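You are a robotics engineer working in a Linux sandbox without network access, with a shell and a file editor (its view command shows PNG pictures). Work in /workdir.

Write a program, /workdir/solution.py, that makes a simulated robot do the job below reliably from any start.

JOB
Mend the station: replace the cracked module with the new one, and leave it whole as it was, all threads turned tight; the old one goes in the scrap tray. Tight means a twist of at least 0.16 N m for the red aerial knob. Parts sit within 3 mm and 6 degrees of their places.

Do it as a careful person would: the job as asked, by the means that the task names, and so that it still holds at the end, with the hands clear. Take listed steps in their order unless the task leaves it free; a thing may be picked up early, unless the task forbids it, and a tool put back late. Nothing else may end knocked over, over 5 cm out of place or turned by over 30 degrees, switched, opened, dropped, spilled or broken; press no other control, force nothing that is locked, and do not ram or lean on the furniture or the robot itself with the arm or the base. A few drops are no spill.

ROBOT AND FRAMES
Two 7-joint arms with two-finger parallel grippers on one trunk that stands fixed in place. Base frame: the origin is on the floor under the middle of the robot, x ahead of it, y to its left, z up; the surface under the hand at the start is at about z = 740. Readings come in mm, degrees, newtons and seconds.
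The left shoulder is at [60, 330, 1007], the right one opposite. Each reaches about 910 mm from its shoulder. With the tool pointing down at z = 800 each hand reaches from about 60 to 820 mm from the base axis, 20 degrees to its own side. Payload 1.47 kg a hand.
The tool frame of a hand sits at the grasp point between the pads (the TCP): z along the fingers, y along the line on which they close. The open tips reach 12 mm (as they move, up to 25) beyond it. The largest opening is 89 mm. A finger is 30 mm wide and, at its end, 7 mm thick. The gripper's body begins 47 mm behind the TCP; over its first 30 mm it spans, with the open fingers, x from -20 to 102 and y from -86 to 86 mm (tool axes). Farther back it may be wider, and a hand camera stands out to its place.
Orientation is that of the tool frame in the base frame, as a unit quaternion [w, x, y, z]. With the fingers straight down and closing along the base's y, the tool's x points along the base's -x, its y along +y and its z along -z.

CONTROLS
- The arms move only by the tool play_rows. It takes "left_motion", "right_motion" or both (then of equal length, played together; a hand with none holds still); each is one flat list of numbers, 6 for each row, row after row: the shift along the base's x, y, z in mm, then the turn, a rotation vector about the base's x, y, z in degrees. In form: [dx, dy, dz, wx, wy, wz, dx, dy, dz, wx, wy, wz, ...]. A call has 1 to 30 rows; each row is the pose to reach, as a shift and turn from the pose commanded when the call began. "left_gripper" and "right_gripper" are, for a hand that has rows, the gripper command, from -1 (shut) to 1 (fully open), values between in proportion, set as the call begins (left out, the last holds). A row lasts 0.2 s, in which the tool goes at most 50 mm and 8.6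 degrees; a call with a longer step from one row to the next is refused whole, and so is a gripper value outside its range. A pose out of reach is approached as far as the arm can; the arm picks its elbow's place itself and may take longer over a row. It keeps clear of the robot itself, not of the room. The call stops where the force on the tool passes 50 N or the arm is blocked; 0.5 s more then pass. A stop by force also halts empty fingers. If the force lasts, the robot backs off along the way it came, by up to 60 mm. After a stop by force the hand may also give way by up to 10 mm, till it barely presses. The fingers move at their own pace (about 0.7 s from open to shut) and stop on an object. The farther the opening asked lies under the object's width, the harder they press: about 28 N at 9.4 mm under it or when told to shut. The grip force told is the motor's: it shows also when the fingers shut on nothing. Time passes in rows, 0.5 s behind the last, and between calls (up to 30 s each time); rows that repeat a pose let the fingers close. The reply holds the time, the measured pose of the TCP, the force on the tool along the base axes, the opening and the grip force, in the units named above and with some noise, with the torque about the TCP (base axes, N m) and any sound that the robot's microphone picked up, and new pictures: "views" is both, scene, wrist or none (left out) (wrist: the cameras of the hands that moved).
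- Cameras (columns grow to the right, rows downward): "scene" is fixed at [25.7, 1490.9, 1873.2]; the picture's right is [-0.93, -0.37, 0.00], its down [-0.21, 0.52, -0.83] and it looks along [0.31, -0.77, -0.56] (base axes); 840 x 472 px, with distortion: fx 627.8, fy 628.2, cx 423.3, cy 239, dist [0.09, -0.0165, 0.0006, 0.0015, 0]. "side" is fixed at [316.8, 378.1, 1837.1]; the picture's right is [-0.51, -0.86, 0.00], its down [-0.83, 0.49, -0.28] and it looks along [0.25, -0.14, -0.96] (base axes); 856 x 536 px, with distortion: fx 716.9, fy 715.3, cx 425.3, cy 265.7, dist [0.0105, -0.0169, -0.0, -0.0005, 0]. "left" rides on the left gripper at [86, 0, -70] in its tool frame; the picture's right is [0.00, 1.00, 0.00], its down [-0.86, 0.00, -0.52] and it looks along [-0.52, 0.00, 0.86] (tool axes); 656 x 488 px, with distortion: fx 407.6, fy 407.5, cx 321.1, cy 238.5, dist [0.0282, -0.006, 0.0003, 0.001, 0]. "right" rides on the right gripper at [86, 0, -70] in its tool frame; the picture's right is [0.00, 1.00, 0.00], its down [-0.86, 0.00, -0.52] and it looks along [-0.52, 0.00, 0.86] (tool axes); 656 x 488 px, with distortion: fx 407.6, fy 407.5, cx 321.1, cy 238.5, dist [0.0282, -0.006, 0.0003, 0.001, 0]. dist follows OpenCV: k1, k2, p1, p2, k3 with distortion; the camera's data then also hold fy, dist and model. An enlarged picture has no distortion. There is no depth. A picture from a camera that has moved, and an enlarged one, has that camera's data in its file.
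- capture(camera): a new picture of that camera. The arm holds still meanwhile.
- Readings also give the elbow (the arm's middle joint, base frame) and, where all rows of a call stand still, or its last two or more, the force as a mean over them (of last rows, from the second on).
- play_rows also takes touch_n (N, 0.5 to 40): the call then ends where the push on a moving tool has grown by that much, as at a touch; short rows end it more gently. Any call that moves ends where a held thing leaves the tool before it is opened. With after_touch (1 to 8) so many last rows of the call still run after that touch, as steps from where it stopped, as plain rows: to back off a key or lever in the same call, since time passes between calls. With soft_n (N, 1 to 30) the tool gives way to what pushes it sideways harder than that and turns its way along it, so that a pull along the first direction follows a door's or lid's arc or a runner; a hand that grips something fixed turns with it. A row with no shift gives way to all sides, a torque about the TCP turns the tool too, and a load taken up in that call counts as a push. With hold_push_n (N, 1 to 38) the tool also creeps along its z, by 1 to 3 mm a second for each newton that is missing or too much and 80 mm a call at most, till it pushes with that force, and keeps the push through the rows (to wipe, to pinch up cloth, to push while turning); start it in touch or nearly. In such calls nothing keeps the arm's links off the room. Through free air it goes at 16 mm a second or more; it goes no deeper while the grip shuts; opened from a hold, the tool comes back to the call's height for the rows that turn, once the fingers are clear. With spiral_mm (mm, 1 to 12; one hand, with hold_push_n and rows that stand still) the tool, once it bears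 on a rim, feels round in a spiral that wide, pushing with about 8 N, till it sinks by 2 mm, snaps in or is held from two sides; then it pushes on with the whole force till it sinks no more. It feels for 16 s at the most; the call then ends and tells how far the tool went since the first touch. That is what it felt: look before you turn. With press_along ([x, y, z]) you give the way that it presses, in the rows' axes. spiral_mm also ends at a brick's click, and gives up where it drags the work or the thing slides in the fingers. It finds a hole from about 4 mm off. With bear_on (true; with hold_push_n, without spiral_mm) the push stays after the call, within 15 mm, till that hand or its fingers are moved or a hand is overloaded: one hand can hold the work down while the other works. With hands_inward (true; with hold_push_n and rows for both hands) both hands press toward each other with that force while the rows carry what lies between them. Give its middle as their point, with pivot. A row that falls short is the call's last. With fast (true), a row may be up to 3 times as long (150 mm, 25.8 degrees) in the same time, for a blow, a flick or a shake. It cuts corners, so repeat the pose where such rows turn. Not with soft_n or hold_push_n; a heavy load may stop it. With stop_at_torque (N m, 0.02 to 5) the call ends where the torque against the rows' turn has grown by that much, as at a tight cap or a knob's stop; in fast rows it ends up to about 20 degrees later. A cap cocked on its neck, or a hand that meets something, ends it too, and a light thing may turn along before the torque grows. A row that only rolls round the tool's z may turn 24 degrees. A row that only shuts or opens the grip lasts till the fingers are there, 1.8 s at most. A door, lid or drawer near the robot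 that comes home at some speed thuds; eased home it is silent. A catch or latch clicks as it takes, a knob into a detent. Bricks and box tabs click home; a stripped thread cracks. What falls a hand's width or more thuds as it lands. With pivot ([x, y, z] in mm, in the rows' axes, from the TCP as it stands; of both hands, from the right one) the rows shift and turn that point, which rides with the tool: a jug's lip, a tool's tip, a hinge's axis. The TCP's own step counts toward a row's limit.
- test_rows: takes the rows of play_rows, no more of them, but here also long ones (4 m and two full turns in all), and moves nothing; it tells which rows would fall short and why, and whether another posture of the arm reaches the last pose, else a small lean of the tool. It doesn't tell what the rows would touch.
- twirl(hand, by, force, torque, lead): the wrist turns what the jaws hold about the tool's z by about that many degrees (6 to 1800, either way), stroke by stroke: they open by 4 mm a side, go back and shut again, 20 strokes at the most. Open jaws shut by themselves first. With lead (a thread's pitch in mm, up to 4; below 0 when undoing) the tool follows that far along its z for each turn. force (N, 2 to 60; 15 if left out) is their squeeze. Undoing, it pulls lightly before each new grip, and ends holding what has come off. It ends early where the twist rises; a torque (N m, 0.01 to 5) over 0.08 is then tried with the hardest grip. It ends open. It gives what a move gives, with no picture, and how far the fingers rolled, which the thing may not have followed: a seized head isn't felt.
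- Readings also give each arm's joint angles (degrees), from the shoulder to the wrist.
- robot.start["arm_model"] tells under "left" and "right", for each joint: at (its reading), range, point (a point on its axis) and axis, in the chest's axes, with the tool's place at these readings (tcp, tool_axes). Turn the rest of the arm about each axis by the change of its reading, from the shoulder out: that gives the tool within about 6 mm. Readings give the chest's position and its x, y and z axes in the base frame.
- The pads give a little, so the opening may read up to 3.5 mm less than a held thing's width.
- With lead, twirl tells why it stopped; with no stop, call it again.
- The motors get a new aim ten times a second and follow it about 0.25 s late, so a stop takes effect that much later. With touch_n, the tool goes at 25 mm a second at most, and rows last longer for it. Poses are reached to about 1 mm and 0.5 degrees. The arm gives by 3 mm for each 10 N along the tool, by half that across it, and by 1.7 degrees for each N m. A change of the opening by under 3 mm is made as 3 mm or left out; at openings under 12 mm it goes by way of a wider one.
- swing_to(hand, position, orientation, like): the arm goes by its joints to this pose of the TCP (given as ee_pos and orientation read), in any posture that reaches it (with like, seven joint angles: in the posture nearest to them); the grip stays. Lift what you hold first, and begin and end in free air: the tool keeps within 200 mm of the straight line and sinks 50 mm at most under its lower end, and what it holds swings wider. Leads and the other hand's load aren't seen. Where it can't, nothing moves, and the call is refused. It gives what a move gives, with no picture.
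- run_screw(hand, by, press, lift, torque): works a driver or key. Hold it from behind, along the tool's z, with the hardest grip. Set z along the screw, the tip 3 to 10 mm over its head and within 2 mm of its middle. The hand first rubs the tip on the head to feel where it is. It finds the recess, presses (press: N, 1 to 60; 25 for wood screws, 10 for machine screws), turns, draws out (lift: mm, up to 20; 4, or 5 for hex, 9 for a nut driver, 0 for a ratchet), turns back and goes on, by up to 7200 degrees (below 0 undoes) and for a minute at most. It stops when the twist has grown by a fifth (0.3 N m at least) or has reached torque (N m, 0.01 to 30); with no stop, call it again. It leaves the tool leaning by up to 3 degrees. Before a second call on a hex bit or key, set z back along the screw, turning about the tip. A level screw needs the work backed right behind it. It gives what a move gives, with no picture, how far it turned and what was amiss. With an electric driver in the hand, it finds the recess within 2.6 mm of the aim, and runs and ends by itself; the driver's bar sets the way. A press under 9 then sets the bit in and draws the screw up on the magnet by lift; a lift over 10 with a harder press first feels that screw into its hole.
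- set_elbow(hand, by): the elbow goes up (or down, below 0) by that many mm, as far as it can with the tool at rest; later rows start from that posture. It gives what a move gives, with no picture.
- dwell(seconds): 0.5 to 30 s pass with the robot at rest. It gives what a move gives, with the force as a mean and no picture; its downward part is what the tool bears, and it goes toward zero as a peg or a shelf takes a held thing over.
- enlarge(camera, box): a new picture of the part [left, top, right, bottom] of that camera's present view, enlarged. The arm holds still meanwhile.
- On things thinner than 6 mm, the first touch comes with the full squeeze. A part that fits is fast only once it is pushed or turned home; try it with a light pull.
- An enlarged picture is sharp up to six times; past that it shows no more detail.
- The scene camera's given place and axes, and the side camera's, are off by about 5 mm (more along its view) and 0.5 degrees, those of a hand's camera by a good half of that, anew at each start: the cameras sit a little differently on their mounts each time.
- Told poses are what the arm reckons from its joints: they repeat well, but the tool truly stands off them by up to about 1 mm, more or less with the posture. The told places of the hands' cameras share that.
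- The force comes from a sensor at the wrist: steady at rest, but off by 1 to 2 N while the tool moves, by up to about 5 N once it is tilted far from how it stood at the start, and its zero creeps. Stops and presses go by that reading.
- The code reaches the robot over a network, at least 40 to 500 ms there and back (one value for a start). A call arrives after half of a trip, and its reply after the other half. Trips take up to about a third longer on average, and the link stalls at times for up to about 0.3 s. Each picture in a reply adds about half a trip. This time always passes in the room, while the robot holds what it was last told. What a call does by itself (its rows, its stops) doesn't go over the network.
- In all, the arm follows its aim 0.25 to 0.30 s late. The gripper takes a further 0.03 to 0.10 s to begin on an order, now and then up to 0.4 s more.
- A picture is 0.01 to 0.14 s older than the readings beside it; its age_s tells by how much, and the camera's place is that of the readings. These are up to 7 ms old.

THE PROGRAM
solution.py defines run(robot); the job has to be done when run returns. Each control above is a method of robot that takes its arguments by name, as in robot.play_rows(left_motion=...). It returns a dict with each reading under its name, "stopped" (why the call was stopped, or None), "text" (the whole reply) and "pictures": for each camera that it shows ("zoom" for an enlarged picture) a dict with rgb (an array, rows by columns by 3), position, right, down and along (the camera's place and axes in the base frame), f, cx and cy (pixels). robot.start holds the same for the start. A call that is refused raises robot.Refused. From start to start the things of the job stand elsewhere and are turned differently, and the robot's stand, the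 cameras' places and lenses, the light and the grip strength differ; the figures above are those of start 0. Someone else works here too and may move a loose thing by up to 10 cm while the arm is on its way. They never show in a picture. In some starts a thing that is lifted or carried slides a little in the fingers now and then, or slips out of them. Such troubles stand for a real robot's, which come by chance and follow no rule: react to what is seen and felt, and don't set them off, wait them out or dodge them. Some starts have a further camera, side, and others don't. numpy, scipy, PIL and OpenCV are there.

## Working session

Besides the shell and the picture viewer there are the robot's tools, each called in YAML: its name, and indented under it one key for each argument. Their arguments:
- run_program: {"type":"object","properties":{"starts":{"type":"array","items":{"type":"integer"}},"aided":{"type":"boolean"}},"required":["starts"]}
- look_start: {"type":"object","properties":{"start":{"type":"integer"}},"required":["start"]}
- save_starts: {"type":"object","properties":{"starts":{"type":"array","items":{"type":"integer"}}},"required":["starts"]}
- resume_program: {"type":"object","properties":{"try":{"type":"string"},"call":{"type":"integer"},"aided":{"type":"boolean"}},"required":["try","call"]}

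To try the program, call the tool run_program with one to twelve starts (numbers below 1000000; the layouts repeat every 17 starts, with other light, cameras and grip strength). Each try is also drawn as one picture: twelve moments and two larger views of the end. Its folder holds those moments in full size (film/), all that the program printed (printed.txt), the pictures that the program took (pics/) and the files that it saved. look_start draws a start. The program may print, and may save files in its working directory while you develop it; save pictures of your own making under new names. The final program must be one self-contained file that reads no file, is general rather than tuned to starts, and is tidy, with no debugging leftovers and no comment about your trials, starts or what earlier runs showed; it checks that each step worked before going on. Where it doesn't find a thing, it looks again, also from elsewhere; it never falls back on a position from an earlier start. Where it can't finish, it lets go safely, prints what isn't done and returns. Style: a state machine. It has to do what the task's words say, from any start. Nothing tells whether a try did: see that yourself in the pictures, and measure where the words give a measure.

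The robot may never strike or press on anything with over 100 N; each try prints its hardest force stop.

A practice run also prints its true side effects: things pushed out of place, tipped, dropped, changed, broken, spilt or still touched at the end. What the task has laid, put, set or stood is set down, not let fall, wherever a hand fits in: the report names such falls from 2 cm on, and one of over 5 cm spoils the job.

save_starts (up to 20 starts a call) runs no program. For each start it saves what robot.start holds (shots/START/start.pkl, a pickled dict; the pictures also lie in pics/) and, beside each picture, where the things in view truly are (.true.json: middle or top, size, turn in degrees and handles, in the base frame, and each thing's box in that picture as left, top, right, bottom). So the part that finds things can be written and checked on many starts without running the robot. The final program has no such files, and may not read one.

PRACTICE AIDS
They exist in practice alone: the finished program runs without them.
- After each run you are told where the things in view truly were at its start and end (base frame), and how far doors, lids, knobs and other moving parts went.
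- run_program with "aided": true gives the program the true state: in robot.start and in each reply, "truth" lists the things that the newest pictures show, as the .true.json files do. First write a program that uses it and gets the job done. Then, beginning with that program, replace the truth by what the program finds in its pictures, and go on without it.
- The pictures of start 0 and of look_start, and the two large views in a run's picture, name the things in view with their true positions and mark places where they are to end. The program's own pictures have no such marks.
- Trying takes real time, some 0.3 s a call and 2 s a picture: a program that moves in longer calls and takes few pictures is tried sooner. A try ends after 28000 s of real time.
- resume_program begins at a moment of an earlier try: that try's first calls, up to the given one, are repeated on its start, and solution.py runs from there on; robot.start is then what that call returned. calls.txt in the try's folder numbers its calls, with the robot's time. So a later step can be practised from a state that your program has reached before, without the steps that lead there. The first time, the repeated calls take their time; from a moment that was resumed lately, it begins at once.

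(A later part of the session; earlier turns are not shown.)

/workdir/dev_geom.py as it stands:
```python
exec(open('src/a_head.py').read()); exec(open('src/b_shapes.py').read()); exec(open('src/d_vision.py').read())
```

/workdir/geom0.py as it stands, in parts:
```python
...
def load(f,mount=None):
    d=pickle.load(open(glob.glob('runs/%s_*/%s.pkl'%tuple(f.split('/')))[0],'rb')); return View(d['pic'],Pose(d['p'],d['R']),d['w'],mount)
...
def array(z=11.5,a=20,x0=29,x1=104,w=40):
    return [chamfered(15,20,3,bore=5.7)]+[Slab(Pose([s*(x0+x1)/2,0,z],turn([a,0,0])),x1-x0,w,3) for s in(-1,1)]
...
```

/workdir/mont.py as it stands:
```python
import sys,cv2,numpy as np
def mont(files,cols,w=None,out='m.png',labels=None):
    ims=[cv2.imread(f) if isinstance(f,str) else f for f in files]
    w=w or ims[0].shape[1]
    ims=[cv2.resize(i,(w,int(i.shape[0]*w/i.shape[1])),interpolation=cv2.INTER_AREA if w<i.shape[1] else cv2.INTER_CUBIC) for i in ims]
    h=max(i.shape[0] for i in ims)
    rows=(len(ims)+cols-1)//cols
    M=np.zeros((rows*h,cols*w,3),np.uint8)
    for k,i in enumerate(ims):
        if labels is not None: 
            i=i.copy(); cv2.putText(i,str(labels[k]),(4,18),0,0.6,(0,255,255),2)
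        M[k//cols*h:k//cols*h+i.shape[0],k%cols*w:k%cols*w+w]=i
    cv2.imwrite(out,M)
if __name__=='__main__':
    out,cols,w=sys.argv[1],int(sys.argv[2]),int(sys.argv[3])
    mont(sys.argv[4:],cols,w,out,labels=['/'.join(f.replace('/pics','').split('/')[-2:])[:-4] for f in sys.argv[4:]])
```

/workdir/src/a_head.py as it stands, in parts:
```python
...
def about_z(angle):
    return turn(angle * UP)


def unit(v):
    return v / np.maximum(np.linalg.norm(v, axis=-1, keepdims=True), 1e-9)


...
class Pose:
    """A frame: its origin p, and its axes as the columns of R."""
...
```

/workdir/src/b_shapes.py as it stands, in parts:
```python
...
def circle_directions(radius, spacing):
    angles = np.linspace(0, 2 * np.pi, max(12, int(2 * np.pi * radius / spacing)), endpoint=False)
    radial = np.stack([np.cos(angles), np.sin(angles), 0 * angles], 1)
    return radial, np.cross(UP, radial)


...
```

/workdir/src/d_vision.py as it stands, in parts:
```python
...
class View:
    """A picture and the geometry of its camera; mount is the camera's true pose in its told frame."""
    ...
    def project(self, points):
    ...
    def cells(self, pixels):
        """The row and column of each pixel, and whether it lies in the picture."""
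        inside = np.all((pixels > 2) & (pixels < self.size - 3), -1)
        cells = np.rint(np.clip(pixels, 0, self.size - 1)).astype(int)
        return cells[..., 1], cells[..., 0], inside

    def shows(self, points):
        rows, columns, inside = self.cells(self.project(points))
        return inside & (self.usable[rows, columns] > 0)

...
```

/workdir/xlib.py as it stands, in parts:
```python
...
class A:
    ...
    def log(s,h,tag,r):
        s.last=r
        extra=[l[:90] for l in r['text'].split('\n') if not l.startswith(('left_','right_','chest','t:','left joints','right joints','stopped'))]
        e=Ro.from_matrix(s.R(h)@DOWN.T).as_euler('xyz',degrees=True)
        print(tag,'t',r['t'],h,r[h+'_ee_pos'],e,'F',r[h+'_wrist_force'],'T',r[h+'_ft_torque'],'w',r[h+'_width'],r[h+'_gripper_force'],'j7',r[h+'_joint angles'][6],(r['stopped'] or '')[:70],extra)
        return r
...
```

View /workdir/v/a.png

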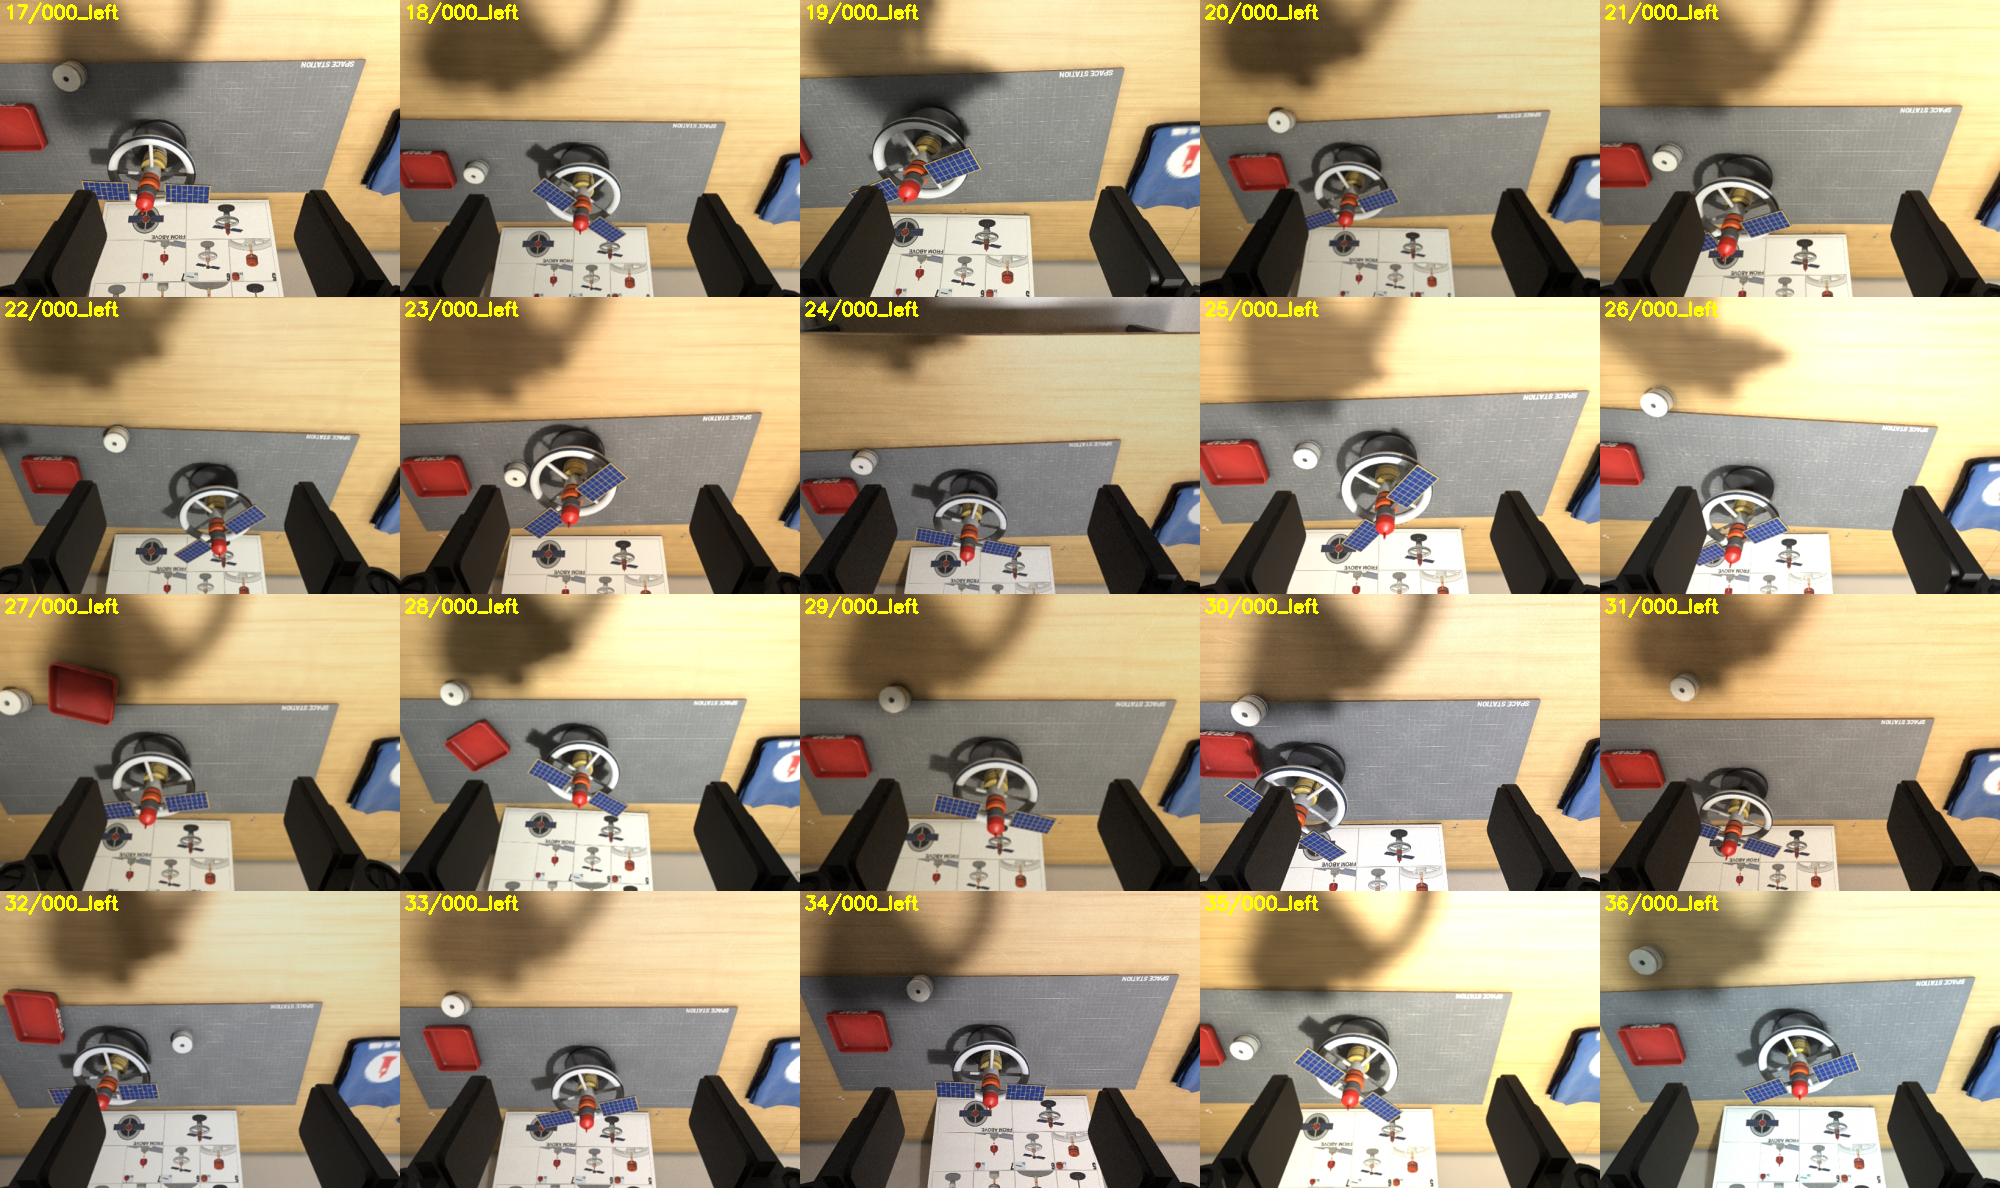

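View /workdir/v/b.png

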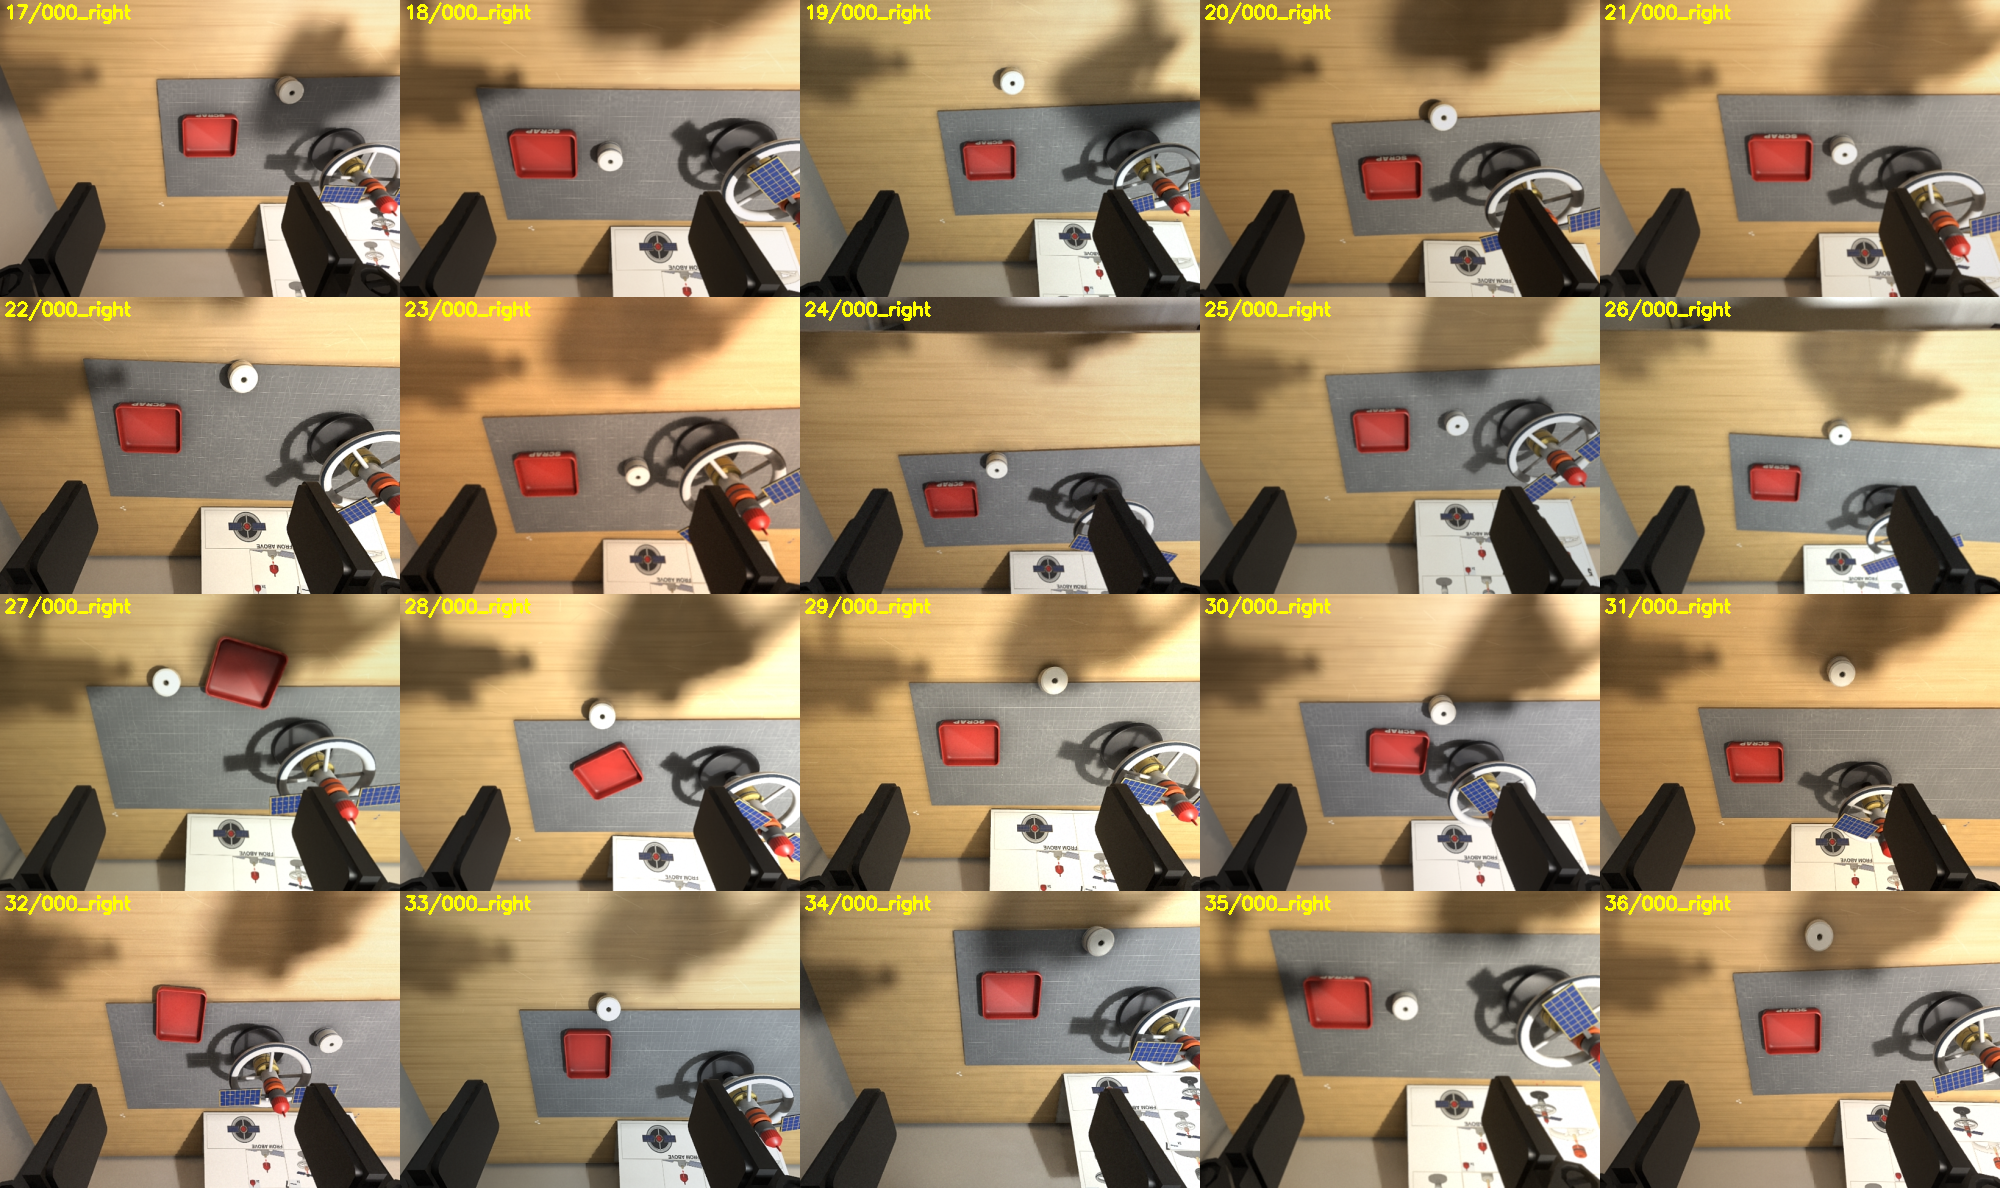

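```bash
cd /workdir; cat > dev_truth.py <<'E'
import json,pickle,glob,os
def shot(s):
    d=pickle.load(open(f'shots/{s}/start.pkl','rb')); T={}
    for f in glob.glob(f'shots/{s}/pics/*.true.json'):
        for t in json.load(open(f))['things']:
            if t['name'] not in T or 'centre' in t: T[t['name']]=t
    return d,T
def tool_of(d,h):
    q=d[h+'_orientation']; return Pose(d[h+'_ee_pos'],Rotation.from_quat([*q[1:],q[0]]).as_matrix())
def views_of(d): return {h:View(d['pictures'][h],tool_of(d,h),d[h+'_width']) for h in ('left','right')}
E
cat > /tmp/t1.py <<'E'
exec(open('dev_geom.py').read()); exec(open('dev_truth.py').read())
import matplotlib
E
python3 /tmp/t1.py; cat > /tmp/t1.py <<'E'
exec(open('dev_geom.py').read()); exec(open('dev_truth.py').read())
np.set_printoptions(precision=2,suppress=True,linewidth=200)
S={}
for s in range(37):
    d,T=shot(s)
    st=np.array(T['station stand']['centre'])*[1,1,0]; yaw=T['station stand']['yaw']
    for h,v in views_of(d).items():
        tow=unit((v.camera.p-st)*[1,1,0])
        ring=lambda r:circle_directions(r,3)[0]*r
        arc=lambda r:np.array([about_z(a)@tow*r for a in np.linspace(-30,30,9)])
        c=T['scrap tray'].get('centre',T['scrap tray'].get('top'))
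        P=dict(knob=st+arc(10)+[0,0,939],crew=st+arc(18)+[0,0,895],cracked=st+arc(23)+[0,0,826],
          panel=st+np.array([[x,y,0] for x in(-80,-60,60,80) for y in (-5,0,5)])@about_z(yaw).T+[0,0,907.5],
          new=np.array(T['new module']['centre'])+ring(14)+[0,0,20],tray=np.array([c[0],c[1],752])+ring(20),
          board=st+[0,220,748]+ring(50), board2=st+[0,-120,748]+ring(30),wood=st+[-230,150,740]+ring(30))
        for k,p in P.items():
            ok=v.shows(p)
            if ok.mean()<.9: continue
            r,cc,_=v.cells(v.project(p[ok])); L=np.median(v.log[r,cc],0)
            S.setdefault(k,[]).append([L[0]-L[1],L[2]-L[1],L[1],s])
for k,a in S.items():
    a=np.array(a); print(k,len(a),'R/G',np.percentile(a[:,0],[0,10,50,90,100]),'B/G',np.percentile(a[:,1],[0,10,50,90,100]),'G',np.percentile(np.exp(a[:,2])-20,[0,10,50,90,100]))
E
python3 /tmp/t1.py
```

```text
knob 47 R/G [0.38 0.57 0.75 0.95 1.09] B/G [-0.19 -0.13 -0.09 -0.04  0.01] G [ 34.72  72.88 102.69 134.43 167.31]
crew 55 R/G [-0.13  0.47  0.67  0.75  0.82] B/G [-0.67 -0.56 -0.47 -0.2   0.51] G [ 28.91  51.62  69.7  112.96 146.21]
cracked 65 R/G [-0.1   0.07  0.16  0.22  0.35] B/G [-0.67 -0.56 -0.45 -0.24  0.32] G [ 67.68  79.82  99.43 136.9  253.81]
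panel 31 R/G [-0.26 -0.17 -0.11 -0.05 -0.04] B/G [0.21 0.28 0.37 0.47 0.58] G [ 47.58  66.73  81.46 100.85 130.73]
board 42 R/G [-0.07 -0.03  0.01  0.06  0.11] B/G [-0.12 -0.07 -0.03  0.02  0.05] G [118.67 132.79 151.53 171.77 195.22]
board2 71 R/G [-0.08 -0.03  0.02  0.1   0.68] B/G [-0.15 -0.1  -0.04  0.02  0.25] G [ 42.12  55.21 109.55 139.64 152.18]
new 69 R/G [-0.04 -0.02  0.01  0.05  0.1 ] B/G [-0.15 -0.12 -0.04  0.    0.04] G [107.3  165.18 236.1  254.27 254.84]
tray 67 R/G [0.67 0.82 0.95 1.   1.1 ] B/G [-0.23 -0.17 -0.13 -0.08 -0.04] G [27.05 47.52 63.71 81.86 94.55]
wood 41 R/G [-0.    0.    0.09  0.13  0.25] B/G [-0.42 -0.33 -0.25 -0.19 -0.15] G [140.55 191.15 227.65 254.48 254.79]Traceback (most recent call last):
  File "/tmp/t1.py", line 2, in <module>
    import matplotlib
ModuleNotFoundError: No module named 'matplotlib'
```

```bash
cd /workdir; cat geom1.py | head -80; echo ------; cat geom2.py | head -60; ls runs runs/00[3-8]*/*.pkl | tr '\n' ' '
```

```text
from geom0 import *
from scipy.spatial import cKDTree
P0=dict(R=72,t=9,rz=9,l=15,l2=25,sr=3.5,hr=16,hc=3,pz=5.5,pa=0,x0=29,x1=104,pw=40,ar=15,ac=3,kz=14,kr2=5.6,kz2=22,ka=1.9,ka2=1.4,cc=3,c1=10.5,c2=15.5,mc=3,m1=7.5,m2=10.2,m3=29.8,m4=32.5,bore=5.7,ec=3,b1=12,br=57,b2=14,n1=12,n2=9,rr=4,rt=2.8,rc=183)
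def shapes(q):
    sp=[Turned([(q['sr'],16),(q['sr'],63)],frame=Pose([0,0,q['rz']],about_z(a)@turn([0,90,0])),spacing=4) for a in (0,90,180,270)]
    for s in sp: s.circles=[]
    b=q['bore']
    return dict(knob=[Turned([(14,0),(14,q['kz']),(q['kr2'],q['kz2'])]),Turned([(q['ka'],22),(q['ka2'],32.5)])],
     array=[chamfered(q['ar'],20,q['ac'],bore=b)]+[Slab(Pose([s*(q['x0']+q['x1'])/2,0,q['pz']],turn([q['pa'],0,0])),q['x1']-q['x0'],q['pw'],3) for s in(-1,1)],
     crew=[chamfered(18,26,q['cc'],lines=(q['c1'],q['c2']),bore=b)],ring=[chamfered(q['hr'],30,q['hc'],bore=b),Torus(q['R'],q['t'],q['rz'],(q['l'],-q['l2']))]+sp,
     module=[chamfered(23,40,q['mc'],lines=(q['m1'],q['m2'],q['m3'],q['m4']),bore=b)],engine=[chamfered(20,22,q['ec'],bore=b)],
     stand=[Turned([(60,0),(60,q['b1']),(q['br'],q['b2'])],spacing=5),Turned([(q['n1'],14),(q['n2'],36)]),Turned([(q['rr'],36),(q['rr'],q['rc']),(q['rt'],185)])])
def body(SH,spec):
    if spec[0]=='stack': return [(s,Pose([0,0,ZS[n]])) for n in list(ZS)[:list(ZS).index(spec[1])+1] for s in SH[n]]
    return [(s,O) for s in SH[spec[1]]]
ST=Pose([615,272,748],about_z(-93))
L=[('003/h1','knob'),('003/k0','knob'),('003/h1a','knob'),('003/h1b','knob'),('004/k31','array'),('004/k32','array'),('005/k6','array'),('005/r1','array'),('005/r2','array'),('006/c0','crew'),('006/r0','ring'),('006/r2','ring'),('006/r3','ring'),('007/m0','module'),('008/ring2','ring'),('008/array2','array')]
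V=[[f,('stack',t),ST,True] for f,t in L]
V+=[['007/n0z',('one','module'),Pose([461,126,748]),False],['007/n0',('one','module'),Pose([461,126,748]),False],['006/a2',('one','array'),Pose([690,499,748],about_z(-93)),False],['007/r2',('one','ring'),Pose([331,299,740],about_z(-93)),False],['008/knob0',('one','knob'),Pose([561,480,748]),False],['006/c2',('one','crew'),Pose([500,420,748]),False]]
views=[load(v[0]) for v in V]
names=list(P0); x0=np.r_[[P0[n] for n in names],[3,-3,-3,0,0,0],np.zeros(4*len(V))]
def unpack(x):
    q=dict(zip(names,x)); m=x[len(names):len(names)+6]; return shapes(q),Pose(m[:3]*[-1,-1,-1]*0+m[:3],turn(m[3:])),x[len(names)+6:].reshape(-1,4)
def pieces(view,B,P):
    return [(at.outer(p),t@at.R.T) for s,at in placed(B,P) for p,t in s.edges(at.inner(view.camera.p))]
def pose(v,d): return Pose(v[2].p+d[:3],about_z(d[3])@v[2].R)
x=x0.copy(); x[len(names):len(names)+3]=[2.55,-2.5,-1.6]
for it,reach in enumerate((5,4,3,2.5,2,2)):
    SHh,M,D=unpack(x); match=[]
    for v,view,d in zip(V,views,D):
        view.camera=view.told@M; B=body(SHh,v[1]); P=pose(v,d); ms=[]
        rc=reach*max(1,view.focal[0]/407/2)
        for k,(p,t) in enumerate(pieces(view,B,P)):
            keep=view.shows(p)
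            if keep.any(): keep[keep]=~hidden(p[keep],view.camera.p,placed(B,P))
            if keep.sum()<2: continue
            n=view.normals(p[keep],t[keep]); u=view.project(p[keep]); o,s=view.nearest_edges(u,n,rc)
            ok=s>0.3
            if ok.sum(): ms.append((k,(u+n*o[:,None])[ok]))
        match.append(ms)
    def resv(x,i,un=None):
        SHh,M,D=un or unpack(x); v,view=V[i],views[i]; view.camera=view.told@M; pcs=pieces(view,body(SHh,v[1]),pose(v,D[i])); r=[]
        for k,u in match[i]:
            if k>=len(pcs) or len(pcs[k][0])==0: r.append(np.zeros(len(u))); continue
            p,t=pcs[k]; uu=view.project(p); j=np.argmin(((u[:,None]-uu[None])**2).sum(2),1)
            r.append(np.sum((u-uu[j])*view.normals(p[j],t[j]),1)/max(1,view.focal[0]/407/2))
        return np.concatenate(r)
    N=len(names)+6; rs=[resv(x,i) for i in range(len(V))]; off=np.cumsum([0]+[len(r) for r in rs]); J=np.zeros((off[-1],len(x)))
    for k in range(len(x)):
        y=x.copy(); y[k]+=0.02; un=unpack(y)
        for i in (range(len(V)) if k<N else [(k-N)//4]): J[off[i]:off[i+1],k]=np.clip((resv(y,i,un)-rs[i])/0.02,-15,15)
    r=np.concatenate(rs)
    sig=np.r_[[3 if n not in('l','l2','pa') else 20 for n in names],[5,5,5,.5,.5,.5],np.concatenate([[.12,.12,.08,.5] if v[3] else [.5,.5,.1,2] for v in V])]
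    dx=np.zeros(len(x))
    for _ in range(8):
        w=tukey(r+J@dx,reach*0.8)*0.3; dx=np.linalg.solve((J.T*w)@J+np.diag(1/sig**2),-(J.T*w)@r-(x-x0*(np.arange(len(x))<len(names)))/sig**2)
    x+=dx; print(it,np.median(abs(r)),x[len(names):N])
print({n:round(float(v),2) for n,v in zip(names,x)})
SHh,M,D=unpack(x); print(D.T)
pickle.dump(x,open('geom.pkl','wb'))
from mont import mont
ims=[]
for i in (1,12,19):
    view=views[i]; view.camera=view.told@M; ims.append(draw(view,visible_edges(view,body(SHh,V[i][1]),pose(V[i],D[i]))[0]))
mont(ims,3,656,'v/a.png')
------
from geom0 import *
M=Pose([2.55,-2.52,-1.63],turn([.25,-.13,.21]))
ST=Pose([615,272,748+154],about_z(-93))
# rectify the array onto candidate planes to read the panel's size
from mont import mont
ims=[]
for z in (8,11.5):
  for f in ('003/k0','005/k6','003/h1'):
    v=load(f,M); X,Y=np.meshgrid(np.arange(-115,115,.25),np.arange(-26,26,.25))
    u=v.project(ST.outer(np.stack([X,Y,0*X+z],-1))).astype('f4'); im=cv2.remap(v.rgb[:,:,::-1].copy(),u,None,cv2.INTER_LINEAR)
    for x in (-100,-28,28,100): cv2.line(im,(int((x+115)*4),0),(int((x+115)*4),300),(0,255,0),1)
    for y in (-18,0,18): cv2.line(im,(0,int((y+26)*4)),(1000,int((y+26)*4)),(0,255,0),1)
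    ims.append(im)
mont([ims[i] for i in (0,3,1,4,2,5)],2,920,'v/a.png')
runs/003_start0/h1.pkl runs/003_start0/h1a.pkl runs/003_start0/h1b.pkl runs/003_start0/k0.pkl runs/004_start0/k1.pkl runs/004_start0/k2.pkl runs/004_start0/k30.pkl runs/004_start0/k31.pkl runs/004_start0/k32.pkl runs/005_start0/k4.pkl runs/005_start0/k5.pkl runs/005_start0/k6.pkl runs/005_start0/k7.pkl runs/005_start0/r1.pkl runs/005_start0/r2.pkl runs/006_start0/a0.pkl runs/006_start0/a1.pkl runs/006_start0/a2.pkl runs/006_start0/c0.pkl runs/006_start0/c1.pkl runs/006_start0/c2.pkl runs/006_start0/r0.pkl runs/006_start0/r1.pkl runs/006_start0/r2.pkl runs/006_start0/r3.pkl runs/007_start0/m0.pkl runs/007_start0/m1.pkl runs/007_start0/m2.pkl runs/007_start0/m3.pkl runs/007_start0/n0.pkl runs/007_start0/n0z.pkl runs/007_start0/n1.pkl runs/007_start0/n2.pkl runs/007_start0/r0.pkl runs/007_start0/r1.pkl runs/007_start0/r2.pkl runs/008_start0/array0.pkl runs/008_start0/array1.pkl runs/008_start0/array2.pkl runs/008_start0/crew0.pkl runs/008_start0/crew1.pkl runs/008_start0/crew2.pkl runs/008_start0/knob0.pkl runs/008_start0/knob1.pkl runs/008_start0/m0.pkl runs/008_start0/ring0.pkl runs/008_start0/ring1.pkl runs/008_start0/ring2.pkl  runs: 002_start0 003_start0 004_start0 005_start0 006_start0 007_start0 008_start0 009_start0 010_start0 011_start7 
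```

```bash
cd /workdir; python3 mont.py v/a.png 3 656 runs/003_start0/h1.png runs/007_start0/m0.png runs/007_start0/m2.png runs/007_start0/n0.png runs/008_start0/ring1.png runs/008_start0/crew1.png runs/008_start0/array1.png runs/008_start0/knob0.png runs/007_start0/n2.png
```

```text
(no output)
```

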